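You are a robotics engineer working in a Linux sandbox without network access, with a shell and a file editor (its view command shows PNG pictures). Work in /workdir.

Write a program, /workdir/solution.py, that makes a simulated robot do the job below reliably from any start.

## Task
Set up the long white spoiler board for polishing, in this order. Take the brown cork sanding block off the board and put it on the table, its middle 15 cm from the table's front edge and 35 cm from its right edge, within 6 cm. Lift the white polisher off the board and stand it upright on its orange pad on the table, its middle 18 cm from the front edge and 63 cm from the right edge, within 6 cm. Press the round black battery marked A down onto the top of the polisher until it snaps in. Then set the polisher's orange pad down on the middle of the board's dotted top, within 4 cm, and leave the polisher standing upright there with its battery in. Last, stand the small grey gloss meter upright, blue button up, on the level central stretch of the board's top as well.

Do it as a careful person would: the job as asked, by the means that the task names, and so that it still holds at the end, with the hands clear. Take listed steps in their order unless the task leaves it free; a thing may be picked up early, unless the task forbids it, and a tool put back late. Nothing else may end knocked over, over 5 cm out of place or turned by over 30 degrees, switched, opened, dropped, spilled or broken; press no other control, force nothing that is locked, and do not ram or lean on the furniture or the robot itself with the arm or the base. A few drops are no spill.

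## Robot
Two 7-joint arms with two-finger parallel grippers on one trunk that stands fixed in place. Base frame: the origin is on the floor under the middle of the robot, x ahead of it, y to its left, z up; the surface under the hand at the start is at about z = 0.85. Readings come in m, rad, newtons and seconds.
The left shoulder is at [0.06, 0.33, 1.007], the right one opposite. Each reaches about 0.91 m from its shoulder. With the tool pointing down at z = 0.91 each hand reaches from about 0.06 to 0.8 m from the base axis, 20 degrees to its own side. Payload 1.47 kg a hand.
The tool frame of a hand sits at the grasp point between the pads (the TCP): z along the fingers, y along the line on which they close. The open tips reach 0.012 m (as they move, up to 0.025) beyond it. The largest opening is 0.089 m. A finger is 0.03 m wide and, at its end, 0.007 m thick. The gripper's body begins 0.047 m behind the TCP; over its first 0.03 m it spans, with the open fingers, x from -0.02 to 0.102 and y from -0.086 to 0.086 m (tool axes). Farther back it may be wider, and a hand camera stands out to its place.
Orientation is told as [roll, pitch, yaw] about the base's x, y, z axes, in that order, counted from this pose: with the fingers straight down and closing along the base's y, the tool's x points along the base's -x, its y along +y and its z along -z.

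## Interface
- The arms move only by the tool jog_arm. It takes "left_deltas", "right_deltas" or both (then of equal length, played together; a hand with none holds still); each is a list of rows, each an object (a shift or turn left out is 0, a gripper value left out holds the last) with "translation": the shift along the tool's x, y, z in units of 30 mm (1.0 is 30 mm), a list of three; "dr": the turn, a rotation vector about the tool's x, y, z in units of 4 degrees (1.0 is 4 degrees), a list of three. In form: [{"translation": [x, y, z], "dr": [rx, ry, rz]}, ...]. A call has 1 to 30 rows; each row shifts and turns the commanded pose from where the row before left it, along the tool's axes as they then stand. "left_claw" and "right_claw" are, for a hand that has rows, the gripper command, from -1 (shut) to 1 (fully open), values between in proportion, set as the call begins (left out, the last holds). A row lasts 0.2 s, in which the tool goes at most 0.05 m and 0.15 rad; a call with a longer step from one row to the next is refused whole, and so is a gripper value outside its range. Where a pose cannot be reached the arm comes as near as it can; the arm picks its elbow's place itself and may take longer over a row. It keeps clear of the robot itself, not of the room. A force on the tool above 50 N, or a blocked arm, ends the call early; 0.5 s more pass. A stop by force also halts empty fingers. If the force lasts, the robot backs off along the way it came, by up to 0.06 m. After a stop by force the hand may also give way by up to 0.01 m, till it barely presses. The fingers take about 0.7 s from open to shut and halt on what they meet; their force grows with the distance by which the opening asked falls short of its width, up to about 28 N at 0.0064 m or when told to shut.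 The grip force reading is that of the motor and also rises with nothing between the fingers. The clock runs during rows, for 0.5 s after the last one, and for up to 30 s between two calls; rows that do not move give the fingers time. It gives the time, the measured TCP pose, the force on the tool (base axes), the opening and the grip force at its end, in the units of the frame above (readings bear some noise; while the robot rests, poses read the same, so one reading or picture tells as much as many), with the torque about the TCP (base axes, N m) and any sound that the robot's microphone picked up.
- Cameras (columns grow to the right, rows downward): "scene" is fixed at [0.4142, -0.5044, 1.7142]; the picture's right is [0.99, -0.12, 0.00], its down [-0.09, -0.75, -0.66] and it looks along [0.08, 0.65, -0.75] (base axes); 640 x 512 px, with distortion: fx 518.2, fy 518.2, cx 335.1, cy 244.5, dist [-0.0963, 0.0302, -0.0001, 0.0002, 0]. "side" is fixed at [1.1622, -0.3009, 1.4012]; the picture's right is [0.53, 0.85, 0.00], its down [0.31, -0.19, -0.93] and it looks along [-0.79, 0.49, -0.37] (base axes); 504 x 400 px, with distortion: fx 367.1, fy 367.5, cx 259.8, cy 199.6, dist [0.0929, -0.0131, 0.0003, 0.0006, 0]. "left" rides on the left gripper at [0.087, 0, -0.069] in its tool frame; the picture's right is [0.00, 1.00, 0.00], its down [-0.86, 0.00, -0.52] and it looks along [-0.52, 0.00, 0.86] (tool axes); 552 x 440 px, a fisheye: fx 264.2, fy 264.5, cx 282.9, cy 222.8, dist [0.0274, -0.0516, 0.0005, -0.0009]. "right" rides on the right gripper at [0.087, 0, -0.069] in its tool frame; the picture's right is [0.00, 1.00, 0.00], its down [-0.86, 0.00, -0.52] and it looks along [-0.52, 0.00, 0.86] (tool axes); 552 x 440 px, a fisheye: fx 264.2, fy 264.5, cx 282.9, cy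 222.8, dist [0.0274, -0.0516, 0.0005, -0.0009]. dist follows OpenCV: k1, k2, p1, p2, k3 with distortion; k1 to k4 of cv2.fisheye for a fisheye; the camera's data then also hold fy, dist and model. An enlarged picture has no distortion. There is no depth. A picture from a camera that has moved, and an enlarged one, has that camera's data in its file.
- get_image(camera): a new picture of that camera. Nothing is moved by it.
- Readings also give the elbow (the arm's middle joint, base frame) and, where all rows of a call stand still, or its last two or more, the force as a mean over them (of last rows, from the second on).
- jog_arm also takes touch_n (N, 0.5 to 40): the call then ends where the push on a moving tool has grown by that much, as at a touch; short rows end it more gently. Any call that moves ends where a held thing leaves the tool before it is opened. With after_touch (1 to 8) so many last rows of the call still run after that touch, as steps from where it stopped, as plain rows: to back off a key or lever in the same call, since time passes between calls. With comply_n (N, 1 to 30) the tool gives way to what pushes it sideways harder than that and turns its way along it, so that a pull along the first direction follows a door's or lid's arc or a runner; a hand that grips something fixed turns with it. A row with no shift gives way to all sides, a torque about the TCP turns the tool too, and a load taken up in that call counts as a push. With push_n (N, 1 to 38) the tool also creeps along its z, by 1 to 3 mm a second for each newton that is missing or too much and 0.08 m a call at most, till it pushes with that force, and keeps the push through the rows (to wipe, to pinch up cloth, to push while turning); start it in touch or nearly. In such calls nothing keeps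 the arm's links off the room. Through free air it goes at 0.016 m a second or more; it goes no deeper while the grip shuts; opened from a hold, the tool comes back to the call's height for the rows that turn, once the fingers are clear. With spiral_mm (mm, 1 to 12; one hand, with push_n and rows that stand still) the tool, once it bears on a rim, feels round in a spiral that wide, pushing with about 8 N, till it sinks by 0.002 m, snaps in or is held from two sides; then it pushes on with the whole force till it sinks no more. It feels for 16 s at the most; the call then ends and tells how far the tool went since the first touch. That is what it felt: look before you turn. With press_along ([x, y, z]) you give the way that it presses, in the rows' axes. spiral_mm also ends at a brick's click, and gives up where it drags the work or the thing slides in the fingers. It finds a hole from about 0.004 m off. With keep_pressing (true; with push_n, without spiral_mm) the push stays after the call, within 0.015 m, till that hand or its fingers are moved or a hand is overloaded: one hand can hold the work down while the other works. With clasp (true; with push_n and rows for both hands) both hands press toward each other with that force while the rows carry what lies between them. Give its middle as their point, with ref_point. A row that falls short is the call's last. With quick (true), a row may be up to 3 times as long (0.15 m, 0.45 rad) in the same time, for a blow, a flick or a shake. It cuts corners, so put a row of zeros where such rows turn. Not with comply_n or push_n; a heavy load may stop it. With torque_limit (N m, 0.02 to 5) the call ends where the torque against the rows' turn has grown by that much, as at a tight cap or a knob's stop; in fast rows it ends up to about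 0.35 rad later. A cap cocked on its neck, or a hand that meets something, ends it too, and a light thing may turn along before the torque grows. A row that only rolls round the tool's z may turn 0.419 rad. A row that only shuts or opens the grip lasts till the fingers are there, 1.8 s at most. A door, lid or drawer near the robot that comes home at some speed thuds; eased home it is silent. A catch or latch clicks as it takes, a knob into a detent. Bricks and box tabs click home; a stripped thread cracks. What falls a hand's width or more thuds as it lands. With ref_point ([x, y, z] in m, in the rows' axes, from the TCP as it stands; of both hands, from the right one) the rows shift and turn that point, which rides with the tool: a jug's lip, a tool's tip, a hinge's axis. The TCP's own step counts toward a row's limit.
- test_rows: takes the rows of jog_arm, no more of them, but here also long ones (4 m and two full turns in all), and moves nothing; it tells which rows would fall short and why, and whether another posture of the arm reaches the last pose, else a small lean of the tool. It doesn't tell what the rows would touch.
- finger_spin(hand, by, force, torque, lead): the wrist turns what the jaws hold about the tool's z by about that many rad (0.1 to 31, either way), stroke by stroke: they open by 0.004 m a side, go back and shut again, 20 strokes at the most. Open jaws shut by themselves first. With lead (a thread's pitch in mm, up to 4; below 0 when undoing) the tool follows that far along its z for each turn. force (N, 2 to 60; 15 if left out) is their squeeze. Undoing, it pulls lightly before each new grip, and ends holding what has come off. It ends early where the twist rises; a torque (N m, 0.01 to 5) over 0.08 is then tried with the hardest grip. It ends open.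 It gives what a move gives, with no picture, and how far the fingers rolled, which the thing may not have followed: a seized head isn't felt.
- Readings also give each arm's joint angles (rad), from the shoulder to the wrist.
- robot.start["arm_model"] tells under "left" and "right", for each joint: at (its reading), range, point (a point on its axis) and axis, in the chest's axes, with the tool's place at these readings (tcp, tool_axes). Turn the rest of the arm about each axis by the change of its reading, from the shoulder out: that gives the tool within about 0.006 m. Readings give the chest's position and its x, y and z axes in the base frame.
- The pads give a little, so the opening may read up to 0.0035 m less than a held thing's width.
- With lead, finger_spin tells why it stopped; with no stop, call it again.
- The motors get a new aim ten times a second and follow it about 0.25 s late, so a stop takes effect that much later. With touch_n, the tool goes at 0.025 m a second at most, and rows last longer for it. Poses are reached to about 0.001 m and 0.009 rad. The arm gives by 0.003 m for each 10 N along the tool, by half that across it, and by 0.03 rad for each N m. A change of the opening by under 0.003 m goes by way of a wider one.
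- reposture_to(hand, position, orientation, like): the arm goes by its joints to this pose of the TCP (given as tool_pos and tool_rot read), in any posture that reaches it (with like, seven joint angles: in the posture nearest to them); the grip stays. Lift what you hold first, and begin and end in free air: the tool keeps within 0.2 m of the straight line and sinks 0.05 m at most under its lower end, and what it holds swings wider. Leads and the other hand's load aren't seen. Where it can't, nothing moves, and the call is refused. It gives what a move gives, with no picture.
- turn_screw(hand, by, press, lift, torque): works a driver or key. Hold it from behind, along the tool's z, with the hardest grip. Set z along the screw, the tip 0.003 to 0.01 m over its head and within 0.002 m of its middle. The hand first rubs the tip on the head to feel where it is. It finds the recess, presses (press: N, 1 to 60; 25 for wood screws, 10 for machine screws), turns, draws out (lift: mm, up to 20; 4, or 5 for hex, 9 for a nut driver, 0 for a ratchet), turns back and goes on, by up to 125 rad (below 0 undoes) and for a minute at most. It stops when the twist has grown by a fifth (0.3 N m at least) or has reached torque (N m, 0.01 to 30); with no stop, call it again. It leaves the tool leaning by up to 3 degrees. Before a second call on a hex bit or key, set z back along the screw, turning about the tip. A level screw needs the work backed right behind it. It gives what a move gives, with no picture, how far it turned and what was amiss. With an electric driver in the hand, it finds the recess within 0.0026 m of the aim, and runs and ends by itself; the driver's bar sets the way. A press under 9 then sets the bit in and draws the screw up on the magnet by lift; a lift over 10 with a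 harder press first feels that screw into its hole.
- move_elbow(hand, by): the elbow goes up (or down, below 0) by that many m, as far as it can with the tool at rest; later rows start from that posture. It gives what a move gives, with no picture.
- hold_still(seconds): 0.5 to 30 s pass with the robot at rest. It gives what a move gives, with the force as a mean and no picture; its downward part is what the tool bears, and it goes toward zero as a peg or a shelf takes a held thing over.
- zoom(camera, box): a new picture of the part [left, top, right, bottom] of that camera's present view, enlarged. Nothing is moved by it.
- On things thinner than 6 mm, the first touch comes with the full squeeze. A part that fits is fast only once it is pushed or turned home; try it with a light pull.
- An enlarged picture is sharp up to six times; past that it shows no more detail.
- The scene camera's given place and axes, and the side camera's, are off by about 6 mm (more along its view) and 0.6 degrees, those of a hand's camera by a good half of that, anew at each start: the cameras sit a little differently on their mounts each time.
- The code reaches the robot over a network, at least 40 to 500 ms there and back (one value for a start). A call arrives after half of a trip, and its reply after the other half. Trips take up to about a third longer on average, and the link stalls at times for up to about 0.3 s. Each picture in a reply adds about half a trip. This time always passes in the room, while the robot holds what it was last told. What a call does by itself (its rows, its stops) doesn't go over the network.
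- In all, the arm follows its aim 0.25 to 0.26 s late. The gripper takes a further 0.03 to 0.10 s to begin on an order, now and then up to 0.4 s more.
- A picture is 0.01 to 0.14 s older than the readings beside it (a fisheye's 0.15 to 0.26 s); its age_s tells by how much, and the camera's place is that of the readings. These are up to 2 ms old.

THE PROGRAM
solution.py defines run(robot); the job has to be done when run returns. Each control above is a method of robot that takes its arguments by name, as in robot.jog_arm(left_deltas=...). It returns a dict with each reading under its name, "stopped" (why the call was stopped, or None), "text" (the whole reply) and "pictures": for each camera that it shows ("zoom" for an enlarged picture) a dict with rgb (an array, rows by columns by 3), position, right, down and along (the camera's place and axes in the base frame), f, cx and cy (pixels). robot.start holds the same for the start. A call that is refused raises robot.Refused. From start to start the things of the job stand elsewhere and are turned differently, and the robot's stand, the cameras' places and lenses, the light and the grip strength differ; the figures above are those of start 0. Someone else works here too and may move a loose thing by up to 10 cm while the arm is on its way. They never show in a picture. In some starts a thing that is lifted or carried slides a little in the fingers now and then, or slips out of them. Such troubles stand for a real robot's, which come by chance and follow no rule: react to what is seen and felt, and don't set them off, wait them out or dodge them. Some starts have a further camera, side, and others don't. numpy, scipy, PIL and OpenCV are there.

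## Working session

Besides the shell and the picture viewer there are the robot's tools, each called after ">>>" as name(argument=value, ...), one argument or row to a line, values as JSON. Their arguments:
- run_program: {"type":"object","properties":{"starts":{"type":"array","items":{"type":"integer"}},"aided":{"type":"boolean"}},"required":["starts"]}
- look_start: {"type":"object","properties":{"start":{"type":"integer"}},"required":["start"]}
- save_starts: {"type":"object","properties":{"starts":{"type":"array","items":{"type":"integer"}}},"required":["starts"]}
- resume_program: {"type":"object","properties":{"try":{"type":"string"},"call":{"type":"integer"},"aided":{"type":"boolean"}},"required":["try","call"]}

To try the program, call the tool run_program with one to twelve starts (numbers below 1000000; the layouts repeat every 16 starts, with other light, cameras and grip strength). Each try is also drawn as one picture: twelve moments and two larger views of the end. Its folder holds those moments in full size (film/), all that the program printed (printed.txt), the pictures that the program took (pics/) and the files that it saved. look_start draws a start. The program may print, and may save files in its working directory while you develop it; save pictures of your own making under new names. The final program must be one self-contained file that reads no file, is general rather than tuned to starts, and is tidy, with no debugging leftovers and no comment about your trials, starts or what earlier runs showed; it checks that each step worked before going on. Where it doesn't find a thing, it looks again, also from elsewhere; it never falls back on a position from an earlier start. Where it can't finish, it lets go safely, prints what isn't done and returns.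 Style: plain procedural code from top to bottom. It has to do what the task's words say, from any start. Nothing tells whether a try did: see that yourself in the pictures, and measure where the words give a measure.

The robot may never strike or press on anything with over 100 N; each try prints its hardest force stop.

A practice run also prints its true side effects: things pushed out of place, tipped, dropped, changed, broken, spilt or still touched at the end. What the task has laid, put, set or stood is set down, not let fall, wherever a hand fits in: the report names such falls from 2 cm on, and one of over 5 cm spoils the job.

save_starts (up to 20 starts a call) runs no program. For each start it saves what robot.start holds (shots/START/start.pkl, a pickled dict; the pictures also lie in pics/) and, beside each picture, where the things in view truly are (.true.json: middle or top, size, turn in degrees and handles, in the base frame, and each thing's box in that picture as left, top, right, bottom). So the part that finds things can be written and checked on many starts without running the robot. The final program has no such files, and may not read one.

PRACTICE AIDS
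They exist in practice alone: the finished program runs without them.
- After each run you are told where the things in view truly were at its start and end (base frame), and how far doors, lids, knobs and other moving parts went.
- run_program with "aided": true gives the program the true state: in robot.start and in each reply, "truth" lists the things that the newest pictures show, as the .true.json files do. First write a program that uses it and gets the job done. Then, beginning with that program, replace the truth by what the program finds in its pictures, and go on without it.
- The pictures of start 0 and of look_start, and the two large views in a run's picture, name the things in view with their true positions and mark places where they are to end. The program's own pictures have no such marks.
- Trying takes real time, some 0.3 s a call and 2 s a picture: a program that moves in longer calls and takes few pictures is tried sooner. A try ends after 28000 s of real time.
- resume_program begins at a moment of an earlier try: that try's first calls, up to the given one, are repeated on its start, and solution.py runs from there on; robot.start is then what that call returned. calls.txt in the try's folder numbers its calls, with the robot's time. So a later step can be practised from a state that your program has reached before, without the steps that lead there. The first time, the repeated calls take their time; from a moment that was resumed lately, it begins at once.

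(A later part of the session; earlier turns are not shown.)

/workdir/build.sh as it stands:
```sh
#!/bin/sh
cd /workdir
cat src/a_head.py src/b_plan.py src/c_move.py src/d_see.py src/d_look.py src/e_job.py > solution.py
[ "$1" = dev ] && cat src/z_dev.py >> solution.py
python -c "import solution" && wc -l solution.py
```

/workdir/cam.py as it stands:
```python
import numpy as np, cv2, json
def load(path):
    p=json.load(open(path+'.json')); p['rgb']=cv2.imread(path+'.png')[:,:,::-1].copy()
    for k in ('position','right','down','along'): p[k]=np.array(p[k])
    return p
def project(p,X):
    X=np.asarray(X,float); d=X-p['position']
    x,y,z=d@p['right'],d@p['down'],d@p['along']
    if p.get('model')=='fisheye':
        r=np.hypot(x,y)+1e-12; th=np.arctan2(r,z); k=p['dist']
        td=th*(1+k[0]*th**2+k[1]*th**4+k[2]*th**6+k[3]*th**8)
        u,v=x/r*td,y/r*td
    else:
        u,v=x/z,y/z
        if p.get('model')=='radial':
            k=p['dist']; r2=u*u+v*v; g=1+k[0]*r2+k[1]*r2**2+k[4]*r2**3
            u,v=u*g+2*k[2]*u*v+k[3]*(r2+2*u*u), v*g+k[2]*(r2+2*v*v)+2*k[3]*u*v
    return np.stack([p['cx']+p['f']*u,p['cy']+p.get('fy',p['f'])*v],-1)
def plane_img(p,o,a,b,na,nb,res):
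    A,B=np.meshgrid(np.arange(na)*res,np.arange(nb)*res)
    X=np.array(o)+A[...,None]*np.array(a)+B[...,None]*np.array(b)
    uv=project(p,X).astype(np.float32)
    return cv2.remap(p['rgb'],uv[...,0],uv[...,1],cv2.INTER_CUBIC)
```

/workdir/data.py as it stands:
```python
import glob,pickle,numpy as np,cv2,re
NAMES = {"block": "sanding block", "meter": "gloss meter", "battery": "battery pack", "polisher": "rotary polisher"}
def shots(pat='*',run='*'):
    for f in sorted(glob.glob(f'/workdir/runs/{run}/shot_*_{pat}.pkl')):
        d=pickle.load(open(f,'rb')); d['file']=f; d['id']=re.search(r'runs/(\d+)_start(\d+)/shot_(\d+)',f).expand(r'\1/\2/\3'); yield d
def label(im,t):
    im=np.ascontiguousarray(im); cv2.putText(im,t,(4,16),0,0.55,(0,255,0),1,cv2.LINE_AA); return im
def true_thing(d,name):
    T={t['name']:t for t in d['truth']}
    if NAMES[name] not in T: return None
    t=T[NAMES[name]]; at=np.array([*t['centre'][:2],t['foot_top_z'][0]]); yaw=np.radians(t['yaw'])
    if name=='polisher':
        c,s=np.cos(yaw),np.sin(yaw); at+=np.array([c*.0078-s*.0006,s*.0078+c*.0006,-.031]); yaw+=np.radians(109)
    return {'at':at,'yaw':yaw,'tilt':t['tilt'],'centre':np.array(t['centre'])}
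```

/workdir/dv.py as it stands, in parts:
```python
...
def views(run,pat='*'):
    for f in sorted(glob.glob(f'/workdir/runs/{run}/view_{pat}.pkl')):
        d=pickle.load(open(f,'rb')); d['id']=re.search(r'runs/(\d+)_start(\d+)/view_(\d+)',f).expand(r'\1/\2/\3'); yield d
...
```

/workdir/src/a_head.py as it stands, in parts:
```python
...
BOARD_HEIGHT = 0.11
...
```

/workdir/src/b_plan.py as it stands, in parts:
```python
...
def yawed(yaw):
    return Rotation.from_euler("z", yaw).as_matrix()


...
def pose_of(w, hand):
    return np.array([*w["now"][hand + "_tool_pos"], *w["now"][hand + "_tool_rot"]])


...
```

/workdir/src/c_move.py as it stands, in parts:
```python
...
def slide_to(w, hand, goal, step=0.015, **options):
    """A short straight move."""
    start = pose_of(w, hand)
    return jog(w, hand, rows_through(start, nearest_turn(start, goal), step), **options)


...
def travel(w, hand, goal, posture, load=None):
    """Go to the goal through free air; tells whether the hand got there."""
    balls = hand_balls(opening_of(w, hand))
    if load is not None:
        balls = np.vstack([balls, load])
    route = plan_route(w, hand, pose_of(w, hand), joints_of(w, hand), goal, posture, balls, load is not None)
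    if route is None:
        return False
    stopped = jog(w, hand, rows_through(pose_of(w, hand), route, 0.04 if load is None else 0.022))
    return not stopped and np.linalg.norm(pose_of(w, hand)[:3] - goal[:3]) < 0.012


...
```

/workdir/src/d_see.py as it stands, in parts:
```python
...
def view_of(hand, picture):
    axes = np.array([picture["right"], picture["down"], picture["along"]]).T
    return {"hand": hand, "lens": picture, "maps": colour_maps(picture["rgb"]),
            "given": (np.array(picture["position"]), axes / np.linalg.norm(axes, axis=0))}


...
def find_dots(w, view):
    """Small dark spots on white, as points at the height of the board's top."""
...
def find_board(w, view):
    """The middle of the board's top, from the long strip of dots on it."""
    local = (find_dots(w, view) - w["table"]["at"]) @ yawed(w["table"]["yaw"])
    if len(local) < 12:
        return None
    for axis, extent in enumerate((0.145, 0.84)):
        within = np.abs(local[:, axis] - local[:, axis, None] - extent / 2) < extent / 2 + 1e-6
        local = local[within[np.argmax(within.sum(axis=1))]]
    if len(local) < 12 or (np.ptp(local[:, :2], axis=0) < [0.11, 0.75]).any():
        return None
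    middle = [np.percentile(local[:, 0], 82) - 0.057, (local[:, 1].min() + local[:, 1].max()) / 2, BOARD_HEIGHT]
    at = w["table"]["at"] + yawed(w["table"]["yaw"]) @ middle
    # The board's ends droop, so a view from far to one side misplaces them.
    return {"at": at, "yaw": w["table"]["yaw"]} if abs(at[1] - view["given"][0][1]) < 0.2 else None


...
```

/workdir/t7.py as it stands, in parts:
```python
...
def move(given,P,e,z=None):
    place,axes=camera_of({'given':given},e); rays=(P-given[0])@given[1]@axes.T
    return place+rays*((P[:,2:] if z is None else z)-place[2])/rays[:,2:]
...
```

>>> run_program(
  starts=[208,209,210,211,212,213],
  aided=true,
)

```text
start 208: the program ran to its end; ended at 358 s after 126 calls; force stops 0; side effects: none; picture: runs/012_start208/film.png
truly, at the start (base frame, m): sanding block middle [0.665, 0.26, 0.975], turned -49.0 degrees; front table strip top [0.39, 0.43, 0.85], turned -90.0 degrees; rotary polisher middle [0.68, 0.011, 1.077], turned -121.0 degrees; spoiler top top [0.705, 0.19, 0.96], turned -90.0 degrees; gloss meter middle [0.465, -0.032, 0.883], turned -18.0 degrees; read button middle [0.492, -0.041, 0.919], slid to -0.0 (shut 0.0, open 0.003)
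truly, at the end (base frame, m): sanding block middle [0.409, -0.2, 0.865], turned -45.0 degrees; front table strip top [0.39, 0.43, 0.85], turned -90.0 degrees; rotary polisher middle [0.446, 0.095, 0.966], turned -100.0 degrees; spoiler top top [0.705, 0.19, 0.96], turned -90.0 degrees; gloss meter middle [0.465, -0.032, 0.883], turned -18.0 degrees; battery pack middle [0.446, 0.089, 1.062], turned -90.0 degrees
truly, parts that move: read button slides from 0 (shut) to 3 (open) mm: -0 at the start, -0 to -0 on the way, -0 at the end; speed dial turns from 0 (shut) to 100 (open) degrees: 50 at the start, 50 to 50 on the way, 50 at the end; polisher switch slides from 0 (shut) to 10 (open) mm: -0 at the start, -0 to -0 on the way, -0 at the end; yellow backing plate turns from 0 (shut) to 360 (open) degrees: 0 at the start, 0 to 1.1 on the way, 0.7 at the end
Stopped: there is no way to set the polisher down. Not done: polisher on the board, meter on the board, last check.

start 209: the program ran to its end; ended at 336 s after 136 calls; force stops 0; side effects: none; picture: runs/012_start209/film.png
truly, at the start (base frame, m): sanding block middle [0.67, 0.364, 0.975], turned 23.0 degrees; front table strip top [0.39, 0.48, 0.85], turned -90.0 degrees; rotary polisher middle [0.68, 0.061, 1.077], turned -121.0 degrees; spoiler top top [0.705, 0.24, 0.96], turned -90.0 degrees; gloss meter middle [0.527, -0.187, 0.883], turned 77.0 degrees; polisher switch middle [0.71, 0.034, 1.078], slid to -0.0 (shut 0.0, open 0.01); speed dial middle [0.715, 0.059, 1.078], turned to 50.0 degrees (shut 0.0, open 100.0); read button middle [0.533, -0.16, 0.919], slid to -0.0 (shut 0.0, open 0.003); yellow backing plate middle [0.676, 0.054, 0.985], turned to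 0.0 degrees (shut 0.0, open 360.0); orange polishing pad middle [0.676, 0.054, 0.97], turned -90.0 degrees
truly, at the end (base frame, m): sanding block middle [0.41, -0.149, 0.865], turned -90.0 degrees; front table strip top [0.39, 0.48, 0.85], turned -90.0 degrees; rotary polisher middle [0.455, 0.144, 0.966], turned -111.0 degrees; spoiler top top [0.705, 0.24, 0.96], turned -90.0 degrees; gloss meter middle [0.527, -0.187, 0.883], turned 77.0 degrees; battery pack middle [0.453, 0.138, 1.062], turned -94.0 degrees; speed dial middle [0.49, 0.148, 0.967], turned to 50.0 degrees (shut 0.0, open 100.0)
truly, parts that move: polisher switch slides from 0 (shut) to 10 (open) mm: -0 at the start, -0 to -0 on the way, -0 at the end; speed dial turns from 0 (shut) to 100 (open) degrees: 50 at the start, 50 to 50 on the way, 50 at the end; read button slides from 0 (shut) to 3 (open) mm: -0 at the start, -0 to -0 on the way, -0 at the end; yellow backing plate turns from 0 (shut) to 360 (open) degrees: 0 at the start, -2.1 to 0 on the way, -1.7 at the end
Stopped: there is no way to set the polisher down. Not done: polisher on the board, meter on the board, last check.

start 210: the program ran to its end; ended at 466 s after 168 calls; force stops 0; side effects: none; picture: runs/012_start210/film.png
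truly, at the start (base frame, m): sanding block middle [0.769, 0.374, 0.975], turned 175.0 degrees; front table strip top [0.44, 0.48, 0.85], turned -90.0 degrees; rotary polisher middle [0.73, 0.061, 1.077], turned -121.0 degrees; spoiler top top [0.755, 0.24, 0.96], turned -90.0 degrees; gloss meter middle [0.632, -0.032, 0.883], turned 27.0 degrees
truly, at the end (base frame, m): sanding block middle [0.461, -0.153, 0.865], turned -180.0 degrees; front table strip top [0.44, 0.48, 0.85], turned -90.0 degrees; rotary polisher middle [0.748, 0.244, 1.076], turned -104.0 degrees; spoiler top top [0.755, 0.24, 0.96], turned -90.0 degrees; gloss meter middle [0.737, 0.058, 0.993], turned 50.0 degrees
truly, parts that move: speed dial turns from 0 (shut) to 100 (open) degrees: 50 at the start, 50 to 50 on the way, 50 at the end; yellow backing plate turns from 0 (shut) to 360 (open) degrees: 0 at the start, -0.2 to 0.2 on the way, 0 at the end; read button slides from 0 (shut) to 3 (open) mm: -0 at the start, -0 to -0 on the way, -0 at the end; polisher switch slides from 0 (shut) to 10 (open) mm: -0 at the start, -0 to -0 on the way, -0 at the end
The board is set up for polishing.

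start 211: the program ran to its end; ended at 450 s after 172 calls; force stops 0; side effects: none; picture: runs/012_start211/film.png
truly, at the start (base frame, m): sanding block middle [0.682, 0.37, 0.975], turned -48.0 degrees; front table strip top [0.34, 0.48, 0.85], turned -90.0 degrees; rotary polisher middle [0.63, 0.061, 1.077], turned -121.0 degrees; spoiler top top [0.655, 0.24, 0.96], turned -90.0 degrees; gloss meter middle [0.431, -0.257, 0.883], turned 10.0 degrees; polisher switch middle [0.661, 0.034, 1.078], slid to -0.0 (shut 0.0, open 0.01); read button middle [0.458, -0.252, 0.919], slid to -0.0 (shut 0.0, open 0.003); speed dial middle [0.665, 0.059, 1.078], turned to 50.0 degrees (shut 0.0, open 100.0); yellow backing plate middle [0.626, 0.054, 0.985], turned to 0.0 degrees (shut 0.0, open 360.0)
truly, at the end (base frame, m): sanding block middle [0.362, -0.155, 0.865], turned 0.0 degrees; front table strip top [0.34, 0.48, 0.85], turned -90.0 degrees; rotary polisher middle [0.65, 0.244, 1.076], turned -103.0 degrees; spoiler top top [0.655, 0.24, 0.96], turned -90.0 degrees; gloss meter middle [0.649, 0.078, 0.993], turned -89.0 degrees; battery pack middle [0.647, 0.237, 1.172], turned -88.0 degrees; tin lid middle [0.545, -0.41, 0.877], turned -115.0 degrees
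truly, parts that move: polisher switch slides from 0 (shut) to 10 (open) mm: -0 at the start, -0 to -0 on the way, -0 at the end; read button slides from 0 (shut) to 3 (open) mm: -0 at the start, -0 to -0 on the way, -0 at the end; speed dial turns from 0 (shut) to 100 (open) degrees: 50 at the start, 50 to 50 on the way, 50 at the end; yellow backing plate turns from 0 (shut) to 360 (open) degrees: 0 at the start, 0 to 0.7 on the way, 0.7 at the end
The board is set up for polishing.

start 212: the program ran to its end; ended at 481 s after 196 calls; force stops 0; side effects: none; picture: runs/012_start212/film.png
truly, at the start (base frame, m): sanding block middle [0.736, 0.262, 0.975], turned 51.0 degrees; front table strip top [0.39, 0.43, 0.85], turned -90.0 degrees; rotary polisher middle [0.68, 0.011, 1.077], turned -121.0 degrees; spoiler top top [0.705, 0.19, 0.96], turned -90.0 degrees; gloss meter middle [0.562, -0.025, 0.883], turned -85.0 degrees; read button middle [0.564, -0.053, 0.919], slid to -0.0 (shut 0.0, open 0.003)
truly, at the end (base frame, m): sanding block middle [0.409, -0.201, 0.865], turned -1.0 degrees; front table strip top [0.39, 0.43, 0.85], turned -90.0 degrees; rotary polisher middle [0.705, 0.196, 1.076], turned -101.0 degrees; spoiler top top [0.705, 0.19, 0.96], turned -90.0 degrees; gloss meter middle [0.701, 0.029, 0.993], turned -111.0 degrees
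truly, parts that move: read button slides from 0 (shut) to 3 (open) mm: -0 at the start, -0 to -0 on the way, -0 at the end; yellow backing plate turns from 0 (shut) to 360 (open) degrees: 0 at the start, 0 to 1.2 on the way, 1.2 at the end; polisher switch slides from 0 (shut) to 10 (open) mm: -0 at the start, -0 to -0 on the way, -0 at the end; speed dial turns from 0 (shut) to 100 (open) degrees: 50 at the start, 50 to 50 on the way, 50 at the end
The meter is not in the fingers; looking for it again.
The board is set up for polishing.

start 213: the program ran to its end; ended at 448 s after 156 calls; force stops 0; side effects: none; picture: runs/012_start213/film.png
truly, at the start (base frame, m): sanding block middle [0.709, 0.199, 0.975], turned -32.0 degrees; front table strip top [0.39, 0.43, 0.85], turned -90.0 degrees; rotary polisher middle [0.68, 0.011, 1.077], turned -121.0 degrees; spoiler top top [0.705, 0.19, 0.96], turned -90.0 degrees; gloss meter middle [0.563, -0.245, 0.883], turned -44.0 degrees; battery pack middle [0.42, 0.27, 0.865], turned -90.0 degrees; speed dial middle [0.715, 0.009, 1.078], turned to 50.0 degrees (shut 0.0, open 100.0)
truly, at the end (base frame, m): sanding block middle [0.414, -0.201, 0.865], turned -90.0 degrees; front table strip top [0.39, 0.43, 0.85], turned -90.0 degrees; rotary polisher middle [0.699, 0.195, 1.076], turned -102.0 degrees; spoiler top top [0.705, 0.19, 0.96], turned -90.0 degrees; gloss meter middle [0.701, 0.031, 0.993], turned 70.0 degrees
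truly, parts that move: speed dial turns from 0 (shut) to 100 (open) degrees: 50 at the start, 50 to 50 on the way, 50 at the end; read button slides from 0 (shut) to 3 (open) mm: -0 at the start, -0 to -0 on the way, -0 at the end; yellow backing plate turns from 0 (shut) to 360 (open) degrees: 0 at the start, 0 to 1.3 on the way, 1.3 at the end; polisher switch slides from 0 (shut) to 10 (open) mm: -0 at the start, -0 to -0 on the way, -0 at the end
The board is set up for polishing.
```

```bash
cd /workdir; for s in 208 209; do grep -v '^   locate' runs/012_start$s/dev.log | tail -14| cut -c1-200; echo; done; grep -E 'NO|DOUBT|False|^map|switch|mark' runs/012_start21*/dev.log | cut -c10-190; grep -A8 "NOT\|is not" runs/012_start212/dev.log | head -0; grep -B3 -A6 'is_lost' runs/012_start212/dev.log | cut -c1-200
```

```text
view 15 close_in-pick_up left t=228 [ 0.419  0.269  0.879  0.    -0.002  2.613]
view 16 line_up-g left t=242 [ 0.384  0.115  1.123 -0.004 -0.002  2.623]
  notice cup True [0.4431 0.0812 0.85  ] 16 err [ 0.2 -0.  -0. ] 9.0 tilt 1
seat [ 0.4433  0.0809  1.0738  0.     -0.003   2.621 ]
  jog {'touch_n': 3} stopped in row 26 (left hand): the force on the tool changed None [0.444  0.081  1.0765] [0.5, -1.0, 0.3] 0.0744
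  jog {'push_n': 20}  snap [0.4455 0.0802 1.0724] [-0.6, 0.3, 18.0] 0.0744
fast [0.4438 0.0814 1.0757]
plan left polisher 0.02 [ 0.441  0.081  0.968  0.    -1.309  0.279]
view 17 find-close_in left t=292 [ 0.371  0.061  0.997 -0.016 -1.306  0.295]
  notice polisher True [0.4414 0.0827 0.85  ] 16 err [-2.5  1.5  1. ] 9.0 tilt 1
view 18 close_in-pick_up left t=299 [ 0.393  0.07   0.988 -0.012 -1.304  0.293]
view 19 close_in-pick_up left t=304 [ 0.44   0.083  0.967  0.012 -1.309  0.26 ]
NOTRAVEL left [ 0.439  0.083  1.018 -0.    -1.304  0.295] None [ 0.438  0.084  1.004  0.049 -1.286  0.249]
  jog {'touch_n': 14.7} stopped in row 16 (left hand): the force on the tool changed None [0.4375 0.0836 0.9695] [0.2, -1.1, -4.7] 0.0699

view 15 close_in-pick_up left t=218 [ 0.419  0.32   0.88  -0.003  0.002  2.616]
view 16 line_up-g left t=231 [ 0.39   0.162  1.124  0.    -0.009  2.616]
  notice cup True [0.4484 0.1288 0.85  ] 15 err [ 1.1  0.5 -0. ] 13.3 tilt 1
seat [0.449  0.128  1.0737 0.     0.     2.616 ]
  jog {'touch_n': 3} stopped in row 26 (left hand): the force on the tool changed None [0.4486 0.1283 1.0765] [-0.1, 0.5, -0.2] 0.0744
  jog {'push_n': 20}  snap [0.45   0.1267 1.0726] [-0.3, -0.5, 17.7] 0.0744
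fast [0.4489 0.1289 1.0764]
plan left polisher 0.02 [ 0.447  0.128  0.968  0.    -1.309  0.442]
view 17 find-close_in left t=277 [ 0.38   0.095  0.997  0.009 -1.307  0.437]
  notice polisher True [0.4469 0.1323 0.85  ] 15 err [-2.3  0.9  1. ] 13.3 tilt 1
view 18 close_in-pick_up left t=282 [ 0.402  0.112  0.988  0.012 -1.308  0.426]
view 19 close_in-pick_up left t=287 [ 0.445  0.13   0.967 -0.011 -1.309  0.449]
NOTRAVEL left [ 0.446  0.13   1.018  0.    -1.307  0.426] None [ 0.444  0.13   1.005  0.051 -1.288  0.377]
  jog {'touch_n': 14.7} stopped in row 14 (left hand): the force on the tool changed None [0.4433 0.1304 0.9763] [0.7, 0.1, -4.0] 0.07

start210/dev.log:map True ([0.31, -0.504, 0.85], 0.0) ([0.749, 0.238, 0.96], 0.0)
start210/dev.log:map True ([0.31, -0.502, 0.85], 0.0) ([0.748, 0.239, 0.96], 0.0)
start210/dev.log:switch -32.0
start210/dev.log:mark 0.5
start210/dev.log:mark 0.66
start211/dev.log:map True ([0.212, -0.504, 0.85], 0.0) ([0.648, 0.244, 0.96], 0.0)
start211/dev.log:map True ([0.212, -0.504, 0.85], 0.0) ([0.649, 0.238, 0.96], 0.0)
start211/dev.log:switch -32.0
start211/dev.log:  DOUBT meter
start211/dev.log:mark 2.62
start211/dev.log:mark 0.84
start212/dev.log:map True ([0.251, -0.546, 0.85], -0.5) ([0.698, 0.187, 0.96], -0.5)
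start212/dev.log:map True ([0.255, -0.55, 0.85], -0.5) ([0.703, 0.19, 0.96], -0.5)
start212/dev.log:switch -33.0
start212/dev.log:mark 0.6
start212/dev.log:mark 0.82
start213/dev.log:map True ([0.263, -0.548, 0.85], 0.5) ([0.7, 0.19, 0.96], 0.5)
start213/dev.log:map True ([0.267, -0.552, 0.85], 0.5) ([0.7, 0.19, 0.96], 0.5)
start213/dev.log:switch -32.0
start213/dev.log:mark 0.49
start213/dev.log:mark 0.73
  notice meter True [ 0.5347 -0.0679  0.85  ] 278 err [-0.3  0.1 -0. ] -0.4 tilt 0
view 24 close_in-pick_up right t=366 [ 0.538 -0.089  0.926  0.     0.524 -1.438]
view 25 close_in-pick_up right t=370 [ 0.534 -0.073  0.9    0.     0.524 -1.438]
view 26 find-is_lost right t=383 [ 0.538 -0.092  1.019  0.     0.524 -1.438]
   locate meter 0.94
  notice meter True [ 0.537  -0.0653  0.85  ] 278 err [ 0.  -0.3 -0. ] 0.2 tilt 0
plan right meter 0.02 [ 0.538 -0.07   0.9    0.     0.524 -1.428]
view 27 find-close_in right t=399 [ 0.54  -0.089  0.969 -0.002  0.522 -1.428]
   locate meter 0.95
  notice meter True [ 0.5374 -0.0653  0.85  ] 278 err [ 0.4 -0.3 -0. ] 0.1 tilt 0
```

```bash
cd /workdir; tail -14 runs/012_start208/calls.txt | cut -c1-420; python - <<'E'
from dv import *
for r in ('012_start208','012_start209','012_start210','012_start211','012_start212','012_start213'):
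    D=[d for d in views(r) if d['tag'].startswith('close_in') and abs(d['now'][d['hand']+'_tool_rot'][1]+1.3)<.1]
    d=D[3]; print(r,d['now']['left_tool_pos'],d['now']['left_tool_rot'],d['now']['left_joint angles'],d['now']['left_elbow'])
E
```

```text
113 308.6 s jog_arm
114 310.0 s jog_arm
115 312.9 s jog_arm
116 319.8 s jog_arm
117 326.6 s jog_arm
118 328.4 s jog_arm
119 335.9 s jog_arm
120 340.0 s jog_arm
121 342.6 s jog_arm
122 344.0 s jog_arm
123 346.4 s jog_arm
124 348.2 s jog_arm
125 356.1 s jog_arm
126 357.7 s jog_arm
012_start208 [0.4395, 0.0828, 0.967] [0.012, -1.309, 0.26] [0.606, -0.105, 0.429, 2.555, -1.58, 1.169, -0.712] [0.0648, 0.2992, 1.3031]
012_start209 [0.445, 0.1305, 0.9668] [-0.011, -1.309, 0.449] [0.665, -0.112, 0.325, 2.567, -1.494, 1.25, -0.707] [0.0656, 0.3077, 1.3012]
012_start210 [0.4885, 0.1313, 0.9682] [0.005, -1.309, 0.347] [0.773, -0.082, 0.075, 2.536, -1.684, 1.131, -0.71] [0.0755, 0.3048, 1.3034]
012_start211 [0.3918, 0.1291, 0.9681] [0.007, -1.309, 0.503] [0.595, -0.157, 0.559, 2.59, -1.281, 1.36, -0.71] [0.042, 0.309, 1.3021]
012_start212 [0.4427, 0.0777, 0.9695] [-0.005, -1.311, 0.269] [0.719, -0.093, 0.314, 2.541, -1.595, 1.176, -0.714] [0.0668, 0.3023, 1.3063]
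012_start213 [0.444, 0.0854, 0.9683] [0.005, -1.309, 0.265] [0.813, -0.103, 0.208, 2.555, -1.602, 1.176, -0.716] [0.0686, 0.3071, 1.302]
```

View /workdir/runs/012_start208/film.png

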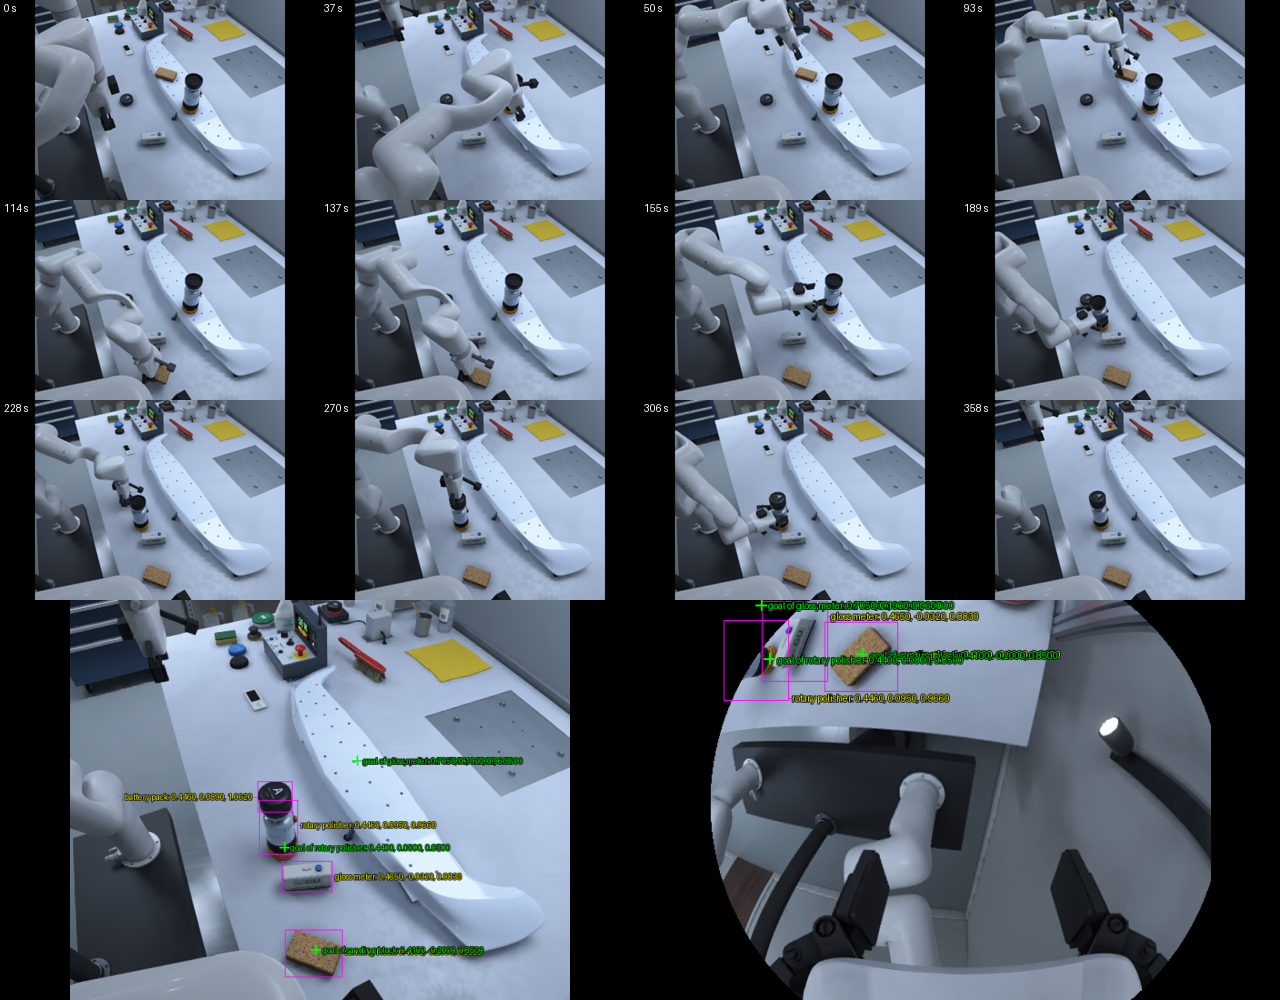

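```bash
cd /workdir; python - <<'E'
s=open('src/c_move.py').read()
s=s.replace('''    """A short straight move."""
    start = pose_of(w, hand)
''','''    """A short straight move, in one call, since a touch counts from the force at the call's start."""
    start = pose_of(w, hand)
    step = max(step, np.linalg.norm(goal[:3] - start[:3]) / 27)
''')
s=s.replace("goal[:3]) < 0.012","goal[:3]) < 0.025")
open('src/c_move.py','w').write(s)
E
cat > t14.py <<'E'
from dv import *
import data
GOLD=pickle.load(open('gold.pkl','rb'))[0]
R=[]
for s in data.shots('survey','*'):
    r=s['file'].split('/')[-2]
    if s['hand']!='left' or r not in GOLD: continue
    b=np.array([x for x in s['truth'] if x['name']=='spoiler top'][0]['top'])
    w={'mounts':GOLD[r],'table':{'at':b-[.445,.74,.11],'yaw':0.}}
    v=view_of('left',s['pic']); f=find_board(w,v); d=find_dots(w,v)-b
    c=d[(abs(d[:,1])<.2)&(abs(d[:,0])<.09)]
    R.append([*(f['at']-b)[:2],(c[:,0].min()+c[:,0].max())/2,len(c)])
    if len(R)==1: print(np.round(d[np.argsort(d[:,1])][:,:2]*1000).astype(int).tolist())
R=np.array(R); print(R.mean(0)*1000,R.std(0)*1000,R.min(0)*1000,R.max(0)*1000)
E
python t14.py
```

```text
[[49, -398], [11, -369], [-32, -332], [50, -327], [8, -300], [-45, -254], [60, -143], [-65, -77], [5, -75], [-64, -6], [58, 58], [-64, 65], [1, 99], [60, 164], [-58, 166], [7, 175], [9, 234], [57, 245], [-45, 253], [8, 299], [49, 327], [-33, 331], [10, 368], [47, 396]]
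[  -5.214   -0.595   -1.056 9210.526] [   2.936    0.787    2.068 1004.147] [  -8.163   -2.16    -2.527 8000.   ] [    0.222     0.948     5.282 11000.   ]
```

```bash
cd /workdir; python - <<'E'
s=open('src/d_see.py').read()
old=s[s.index('    middle = [np.percentile'):s.index("    # The board's ends droop")]
s=s.replace(old,'''    along = (local[:, 1].min() + local[:, 1].max()) / 2
    central = local[np.argsort(np.abs(local[:, 1] - along))[:10], 0]
    at = w["table"]["at"] + yawed(w["table"]["yaw"]) @ [(central.min() + central.max()) / 2, along, BOARD_HEIGHT]
''')
open('src/d_see.py','w').write(s)
E
python t14.py | tail -1; ./build.sh dev; cat > rep.py <<'E'
import sys,glob,re,numpy as np
for f in sorted(glob.glob(f'/workdir/runs/{sys.argv[1]}*/dev.log')):
    L=open(f).read().split('\n'); out=[]; tag=''
    for l in L:
        if l.startswith('view'): tag=l.split()[1]+':'+l.split()[2]
        m=re.match(r'  notice (\w+) (True|False).*err (\[.*?\]|None) (\S+) tilt (\S+)',l)
        if m:
            n,ok,e,a,t=m.groups()
            if ok=='False': out.append(f'{tag} {n} unseen')
            elif e!='None' and not tag.startswith('2:'):
                e=np.array(e[1:-1].split(),float)
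                if np.hypot(*e[:2])>(2.5 if n=='cup' else 5) or (n in('block','meter') and abs(float(a))>4) or float(t)>3: out.append(f'{tag} {n} err {e[:2]} {a} tilt {t}')
        elif re.match(r'NO|  DOUBT|map False',l): out.append(l.strip()[:110])
        elif l.startswith('  jog') and not re.search(r"touch_n': (3|3.8|14.7|6.2)}.*force on the tool|push_n': 20}  snap",l): out.append(l.strip()[:170])
        elif l.startswith('switch') and (l.split()[1]=='None' or abs(float(l.split()[1])+32)>5): out.append(l)
        elif l.startswith('plan') and '0.038' in l.split()[3]: out.append('staged '+l.split()[2])
    print(f.split('/')[-2],'views',sum(l.startswith('view') for l in L),'|',' ; '.join(out))
E
python rep.py 012
```

```text
[  -1.056   -0.595   -1.056 9210.526] [   2.068    0.787    2.068 1004.147] [  -2.527   -2.16    -2.527 8000.   ] [    5.282     0.948     5.282 11000.   ]
1189 solution.py
012_start208 views 19 | NOTRAVEL left [ 0.439  0.083  1.018 -0.    -1.304  0.295] None [ 0.438  0.084  1.004  0.049 -1.286  0.249]
012_start209 views 19 | NOTRAVEL left [ 0.446  0.13   1.018  0.    -1.307  0.426] None [ 0.444  0.13   1.005  0.051 -1.288  0.377]
012_start210 views 26 | 
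012_start211 views 27 | DOUBT meter
012_start212 views 32 | jog {'touch_n': 4} stopped in row 8 (right hand): the force on the tool changed None [ 0.5594 -0.0476  0.9474] [-1.0, -1.2, 0.8] 0.0522
012_start213 views 26 | 
```

>>> run_program(
  starts=[224,225,214,215,216,218,219,220,221,222,223],
  aided=true,
)

```text
start 224: the program ran to its end; ended at 419 s after 162 calls; force stops 0; side effects: none; picture: runs/013_start224/film.png
truly, at the start (base frame, m): sanding block middle [0.665, 0.26, 0.975], turned -49.0 degrees; front table strip top [0.39, 0.43, 0.85], turned -90.0 degrees; rotary polisher middle [0.68, 0.011, 1.077], turned -121.0 degrees; spoiler top top [0.705, 0.19, 0.96], turned -90.0 degrees; gloss meter middle [0.465, -0.032, 0.883], turned -18.0 degrees; read button middle [0.492, -0.041, 0.919], slid to -0.0 (shut 0.0, open 0.003); battery pack middle [0.42, 0.27, 0.865], turned -90.0 degrees; polisher switch middle [0.71, -0.016, 1.078], slid to -0.0 (shut 0.0, open 0.01)
truly, at the end (base frame, m): sanding block middle [0.412, -0.201, 0.865], turned -44.0 degrees; front table strip top [0.39, 0.43, 0.85], turned -90.0 degrees; rotary polisher middle [0.704, 0.194, 1.076], turned -102.0 degrees; spoiler top top [0.705, 0.19, 0.96], turned -90.0 degrees; gloss meter middle [0.704, 0.029, 0.993], turned 90.0 degrees
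truly, parts that move: read button slides from 0 (shut) to 3 (open) mm: -0 at the start, -0 to -0 on the way, -0 at the end; polisher switch slides from 0 (shut) to 10 (open) mm: -0 at the start, -0 to -0 on the way, -0 at the end; speed dial turns from 0 (shut) to 100 (open) degrees: 50 at the start, 50 to 50 on the way, 50 at the end; yellow backing plate turns from 0 (shut) to 360 (open) degrees: 0 at the start, 0 to 0.7 on the way, 0.7 at the end
The board is set up for polishing.

start 225: the program ran to its end; ended at 447 s after 173 calls; force stops 0; side effects: none; picture: runs/013_start225/film.png
truly, at the start (base frame, m): sanding block middle [0.67, 0.364, 0.975], turned 23.0 degrees; front table strip top [0.39, 0.48, 0.85], turned -90.0 degrees; rotary polisher middle [0.68, 0.061, 1.077], turned -121.0 degrees; spoiler top top [0.705, 0.24, 0.96], turned -90.0 degrees; gloss meter middle [0.527, -0.187, 0.883], turned 77.0 degrees; read button middle [0.533, -0.16, 0.919], slid to -0.0 (shut 0.0, open 0.003); battery pack middle [0.42, 0.32, 0.865], turned -90.0 degrees
truly, at the end (base frame, m): sanding block middle [0.411, -0.151, 0.865], turned 90.0 degrees; front table strip top [0.39, 0.48, 0.85], turned -90.0 degrees; rotary polisher middle [0.704, 0.246, 1.076], turned -109.0 degrees; spoiler top top [0.705, 0.24, 0.96], turned -90.0 degrees; gloss meter middle [0.702, 0.082, 0.993], turned 70.0 degrees; battery pack middle [0.7, 0.239, 1.172], turned -94.0 degrees
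truly, parts that move: read button slides from 0 (shut) to 3 (open) mm: -0 at the start, -0 to -0 on the way, -0 at the end; speed dial turns from 0 (shut) to 100 (open) degrees: 50 at the start, 50 to 50 on the way, 50 at the end; polisher switch slides from 0 (shut) to 10 (open) mm: -0 at the start, -0 to -0 on the way, -0 at the end; yellow backing plate turns from 0 (shut) to 360 (open) degrees: 0 at the start, 0 to 0.6 on the way, 0.6 at the end
The board is set up for polishing.

start 214: the program ran to its end; ended at 559 s after 222 calls; force stops 0; side effects: none; picture: runs/013_start214/film.png
truly, at the start (base frame, m): sanding block middle [0.706, 0.368, 0.975], turned -39.0 degrees; front table strip top [0.39, 0.48, 0.85], turned -90.0 degrees; rotary polisher middle [0.68, 0.061, 1.077], turned -121.0 degrees; spoiler top top [0.705, 0.24, 0.96], turned -90.0 degrees; gloss meter middle [0.634, -0.168, 0.883], turned -80.0 degrees; battery pack middle [0.42, 0.32, 0.865], turned -90.0 degrees
truly, at the end (base frame, m): sanding block middle [0.412, -0.15, 0.865], turned -45.0 degrees; front table strip top [0.39, 0.48, 0.85], turned -90.0 degrees; rotary polisher middle [0.706, 0.246, 1.076], turned -103.0 degrees; spoiler top top [0.705, 0.24, 0.96], turned -90.0 degrees; gloss meter middle [0.704, 0.081, 0.993], turned -110.0 degrees; battery pack middle [0.703, 0.239, 1.172], turned -91.0 degrees
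truly, parts that move: yellow backing plate turns from 0 (shut) to 360 (open) degrees: 0 at the start, -0.5 to 0 on the way, -0.5 at the end; read button slides from 0 (shut) to 3 (open) mm: -0 at the start, -0 to -0 on the way, -0 at the end; polisher switch slides from 0 (shut) to 10 (open) mm: -0 at the start, -0 to -0 on the way, -0 at the end; speed dial turns from 0 (shut) to 100 (open) degrees: 50 at the start, 50 to 50 on the way, 50 at the end
The board is set up for polishing.

start 215: the program ran to its end; ended at 513 s after 192 calls; force stops 0; side effects: none; picture: runs/013_start215/film.png
truly, at the start (base frame, m): sanding block middle [0.698, 0.408, 0.975], turned 3.0 degrees; front table strip top [0.39, 0.48, 0.85], turned -90.0 degrees; rotary polisher middle [0.68, 0.061, 1.077], turned -121.0 degrees; spoiler top top [0.705, 0.24, 0.96], turned -90.0 degrees; gloss meter middle [0.383, -0.022, 0.883], turned -26.0 degrees; read button middle [0.408, -0.034, 0.919], slid to -0.0 (shut 0.0, open 0.003); polisher switch middle [0.71, 0.034, 1.078], slid to -0.0 (shut 0.0, open 0.01); speed dial middle [0.715, 0.059, 1.078], turned to 50.0 degrees (shut 0.0, open 100.0); yellow backing plate middle [0.676, 0.054, 0.985], turned to 0.0 degrees (shut 0.0, open 360.0); orange polishing pad middle [0.676, 0.054, 0.97], turned -90.0 degrees
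truly, at the end (base frame, m): sanding block middle [0.411, -0.153, 0.865], turned 1.0 degrees; front table strip top [0.39, 0.48, 0.85], turned -90.0 degrees; rotary polisher middle [0.703, 0.245, 1.076], turned -104.0 degrees; spoiler top top [0.705, 0.24, 0.96], turned -90.0 degrees; gloss meter middle [0.701, 0.082, 0.993], turned 71.0 degrees; battery pack middle [0.7, 0.238, 1.172], turned -92.0 degrees
truly, parts that move: read button slides from 0 (shut) to 3 (open) mm: -0 at the start, -0 to -0 on the way, -0 at the end; polisher switch slides from 0 (shut) to 10 (open) mm: -0 at the start, -0 to -0 on the way, -0 at the end; speed dial turns from 0 (shut) to 100 (open) degrees: 50 at the start, 50 to 50 on the way, 50 at the end; yellow backing plate turns from 0 (shut) to 360 (open) degrees: 0 at the start, 0 to 1.1 on the way, 1.1 at the end
The battery is not in the fingers; looking for it again.
The board is set up for polishing.

start 216: the program ran to its end; ended at 413 s after 161 calls; force stops 0; side effects: none; picture: runs/013_start216/film.png
truly, at the start (base frame, m): sanding block middle [0.724, 0.26, 0.975], turned 157.0 degrees; front table strip top [0.39, 0.43, 0.85], turned -90.0 degrees; rotary polisher middle [0.68, 0.011, 1.077], turned -121.0 degrees; spoiler top top [0.705, 0.19, 0.96], turned -90.0 degrees; gloss meter middle [0.564, -0.281, 0.883], turned 8.0 degrees
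truly, at the end (base frame, m): sanding block middle [0.411, -0.202, 0.865], turned 135.0 degrees; front table strip top [0.39, 0.43, 0.85], turned -90.0 degrees; rotary polisher middle [0.704, 0.197, 1.076], turned -106.0 degrees; spoiler top top [0.705, 0.19, 0.96], turned -90.0 degrees; gloss meter middle [0.704, 0.029, 0.993], turned 70.0 degrees
truly, parts that move: read button slides from 0 (shut) to 3 (open) mm: -0 at the start, -0 to -0 on the way, -0 at the end; speed dial turns from 0 (shut) to 100 (open) degrees: 50 at the start, 50 to 50 on the way, 50 at the end; polisher switch slides from 0 (shut) to 10 (open) mm: -0 at the start, -0 to -0 on the way, -0 at the end; yellow backing plate turns from 0 (shut) to 360 (open) degrees: 0 at the start, 0 to 1.6 on the way, 1.6 at the end
The board is set up for polishing.

start 218: the program ran to its end; ended at 458 s after 165 calls; force stops 0; side effects: none; picture: runs/013_start218/film.png
truly, at the start (base frame, m): sanding block middle [0.753, 0.282, 0.975], turned 142.0 degrees; front table strip top [0.44, 0.43, 0.85], turned -90.0 degrees; rotary polisher middle [0.73, 0.011, 1.077], turned -121.0 degrees; spoiler top top [0.755, 0.19, 0.96], turned -90.0 degrees; gloss meter middle [0.538, -0.064, 0.883], turned -54.0 degrees; read button middle [0.555, -0.087, 0.919], slid to -0.0 (shut 0.0, open 0.003)
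truly, at the end (base frame, m): sanding block middle [0.459, -0.203, 0.865], turned 89.0 degrees; front table strip top [0.44, 0.43, 0.85], turned -90.0 degrees; rotary polisher middle [0.752, 0.196, 1.077], turned -102.0 degrees; spoiler top top [0.755, 0.19, 0.96], turned -90.0 degrees; gloss meter middle [0.753, 0.029, 0.993], turned 70.0 degrees
truly, parts that move: read button slides from 0 (shut) to 3 (open) mm: -0 at the start, -0 to -0 on the way, -0 at the end; speed dial turns from 0 (shut) to 100 (open) degrees: 50 at the start, 50 to 50 on the way, 50 at the end; polisher switch slides from 0 (shut) to 10 (open) mm: -0 at the start, -0 to -0 on the way, -0 at the end; yellow backing plate turns from 0 (shut) to 360 (open) degrees: 0 at the start, 0 to 0.3 on the way, 0.3 at the end
The board is set up for polishing.

start 219: the program ran to its end; ended at 434 s after 164 calls; force stops 0; side effects: none; picture: runs/013_start219/film.png
truly, at the start (base frame, m): sanding block middle [0.719, 0.317, 0.975], turned -154.0 degrees; front table strip top [0.44, 0.48, 0.85], turned -90.0 degrees; rotary polisher middle [0.73, 0.061, 1.077], turned -121.0 degrees; spoiler top top [0.755, 0.24, 0.96], turned -90.0 degrees; gloss meter middle [0.492, -0.034, 0.883], turned -11.0 degrees; read button middle [0.519, -0.039, 0.919], slid to -0.0 (shut 0.0, open 0.003)
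truly, at the end (base frame, m): sanding block middle [0.46, -0.151, 0.865], turned 179.0 degrees; front table strip top [0.44, 0.48, 0.85], turned -90.0 degrees; rotary polisher middle [0.751, 0.244, 1.076], turned -106.0 degrees; spoiler top top [0.755, 0.24, 0.96], turned -90.0 degrees; gloss meter middle [0.752, 0.08, 0.993], turned 49.0 degrees
truly, parts that move: read button slides from 0 (shut) to 3 (open) mm: -0 at the start, -0 to -0 on the way, -0 at the end; speed dial turns from 0 (shut) to 100 (open) degrees: 50 at the start, 50 to 50 on the way, 50 at the end; polisher switch slides from 0 (shut) to 10 (open) mm: -0 at the start, -0 to -0 on the way, -0 at the end; yellow backing plate turns from 0 (shut) to 360 (open) degrees: 0 at the start, 0 to 1.2 on the way, 1.1 at the end
The board is set up for polishing.

start 220: the program ran to its end; ended at 355 s after 137 calls; force stops 0; side effects: none; picture: runs/013_start220/film.png
truly, at the start (base frame, m): sanding block middle [0.683, 0.247, 0.975], turned -22.0 degrees; front table strip top [0.39, 0.48, 0.85], turned -90.0 degrees; rotary polisher middle [0.68, 0.061, 1.077], turned -121.0 degrees; spoiler top top [0.705, 0.24, 0.96], turned -90.0 degrees; gloss meter middle [0.527, -0.071, 0.883], turned 107.0 degrees; read button middle [0.519, -0.044, 0.919], slid to -0.0 (shut 0.0, open 0.003); battery pack middle [0.42, 0.32, 0.865], turned -90.0 degrees; speed dial middle [0.715, 0.059, 1.078], turned to 50.0 degrees (shut 0.0, open 100.0)
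truly, at the end (base frame, m): sanding block middle [0.413, -0.151, 0.865], turned -45.0 degrees; front table strip top [0.39, 0.48, 0.85], turned -90.0 degrees; rotary polisher middle [0.705, 0.245, 1.076], turned -103.0 degrees; spoiler top top [0.705, 0.24, 0.96], turned -90.0 degrees; gloss meter middle [0.505, -0.145, 0.883], turned 104.0 degrees; battery pack middle [0.702, 0.238, 1.172], turned -91.0 degrees
truly, parts that move: read button slides from 0 (shut) to 3 (open) mm: -0 at the start, -0 to -0 on the way, -0 at the end; speed dial turns from 0 (shut) to 100 (open) degrees: 50 at the start, 50 to 50 on the way, 50 at the end; polisher switch slides from 0 (shut) to 10 (open) mm: -0 at the start, -0 to -0 on the way, -0 at the end; yellow backing plate turns from 0 (shut) to 360 (open) degrees: 0 at the start, 0 to 1.3 on the way, 1.1 at the end
Stopped: neither hand can take the meter from where it stands. Not done: meter on the board, last check.

start 221: the program ran to its end; ended at 494 s after 214 calls; force stops 0; side effects: none; picture: runs/013_start221/film.png
truly, at the start (base frame, m): sanding block middle [0.738, 0.258, 0.975], turned -96.0 degrees; front table strip top [0.39, 0.43, 0.85], turned -90.0 degrees; rotary polisher middle [0.68, 0.011, 1.077], turned -121.0 degrees; spoiler top top [0.705, 0.19, 0.96], turned -90.0 degrees; gloss meter middle [0.573, -0.126, 0.883], turned 75.0 degrees; read button middle [0.58, -0.099, 0.919], slid to -0.0 (shut 0.0, open 0.003)
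truly, at the end (base frame, m): sanding block middle [0.411, -0.206, 0.865], turned -91.0 degrees; front table strip top [0.39, 0.43, 0.85], turned -90.0 degrees; rotary polisher middle [0.705, 0.197, 1.076], turned -103.0 degrees; spoiler top top [0.705, 0.19, 0.96], turned -90.0 degrees; gloss meter middle [0.704, 0.031, 0.993], turned 70.0 degrees
truly, parts that move: read button slides from 0 (shut) to 3 (open) mm: -0 at the start, -0 to -0 on the way, -0 at the end; speed dial turns from 0 (shut) to 100 (open) degrees: 50 at the start, 50 to 50 on the way, 50 at the end; yellow backing plate turns from 0 (shut) to 360 (open) degrees: 0 at the start, 0 to 0.7 on the way, 0.7 at the end; polisher switch slides from 0 (shut) to 10 (open) mm: -0 at the start, -0 to -0 on the way, -0 at the end
The battery is not in the fingers; looking for it again.
The battery is not in the fingers; looking for it again.
The board is set up for polishing.

start 222: the program ran to its end; ended at 434 s after 176 calls; force stops 0; side effects: none; picture: runs/013_start222/film.png
truly, at the start (base frame, m): sanding block middle [0.661, 0.264, 0.975], turned -98.0 degrees; front table strip top [0.39, 0.43, 0.85], turned -90.0 degrees; rotary polisher middle [0.68, 0.011, 1.077], turned -121.0 degrees; spoiler top top [0.705, 0.19, 0.96], turned -90.0 degrees; gloss meter middle [0.487, -0.312, 0.883], turned -26.0 degrees; battery pack middle [0.42, 0.27, 0.865], turned -90.0 degrees
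truly, at the end (base frame, m): sanding block middle [0.413, -0.2, 0.865], turned -180.0 degrees; front table strip top [0.39, 0.43, 0.85], turned -90.0 degrees; rotary polisher middle [0.7, 0.193, 1.076], turned -101.0 degrees; spoiler top top [0.705, 0.19, 0.96], turned -90.0 degrees; gloss meter middle [0.704, 0.029, 0.993], turned -109.0 degrees
truly, parts that move: read button slides from 0 (shut) to 3 (open) mm: -0 at the start, -0 to -0 on the way, -0 at the end; speed dial turns from 0 (shut) to 100 (open) degrees: 50 at the start, 50 to 50 on the way, 50 at the end; yellow backing plate turns from 0 (shut) to 360 (open) degrees: 0 at the start, 0 to 1.9 on the way, 1.9 at the end; polisher switch slides from 0 (shut) to 10 (open) mm: -0 at the start, -0 to -0 on the way, -0 at the end
The battery is not in the fingers; looking for it again.
The board is set up for polishing.

start 223: the program ran to its end; ended at 492 s after 187 calls; force stops 0; side effects: none; picture: runs/013_start223/film.png
truly, at the start (base frame, m): sanding block middle [0.654, 0.405, 0.975], turned 133.0 degrees; front table strip top [0.34, 0.48, 0.85], turned -90.0 degrees; rotary polisher middle [0.63, 0.061, 1.077], turned -121.0 degrees; spoiler top top [0.655, 0.24, 0.96], turned -90.0 degrees; gloss meter middle [0.468, -0.234, 0.883], turned -98.0 degrees; battery pack middle [0.37, 0.32, 0.865], turned -90.0 degrees; read button middle [0.464, -0.262, 0.919], slid to -0.0 (shut 0.0, open 0.003); yellow backing plate middle [0.626, 0.054, 0.985], turned to 0.0 degrees (shut 0.0, open 360.0)
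truly, at the end (base frame, m): sanding block middle [0.363, -0.152, 0.865], turned 90.0 degrees; front table strip top [0.34, 0.48, 0.85], turned -90.0 degrees; rotary polisher middle [0.654, 0.244, 1.076], turned -105.0 degrees; spoiler top top [0.655, 0.24, 0.96], turned -90.0 degrees; gloss meter middle [0.655, 0.078, 0.993], turned -90.0 degrees; battery pack middle [0.651, 0.238, 1.172], turned -94.0 degrees; tin lid middle [0.545, -0.41, 0.877], turned -115.0 degrees
truly, parts that move: read button slides from 0 (shut) to 3 (open) mm: -0 at the start, -0 to -0 on the way, -0 at the end; yellow backing plate turns from 0 (shut) to 360 (open) degrees: 0 at the start, 0 to 1.4 on the way, 1.4 at the end; polisher switch slides from 0 (shut) to 10 (open) mm: -0 at the start, -0 to -0 on the way, -0 at the end; speed dial turns from 0 (shut) to 100 (open) degrees: 50 at the start, 50 to 50 on the way, 50 at the end
The battery is not in the fingers; looking for it again.
The board is set up for polishing.
```

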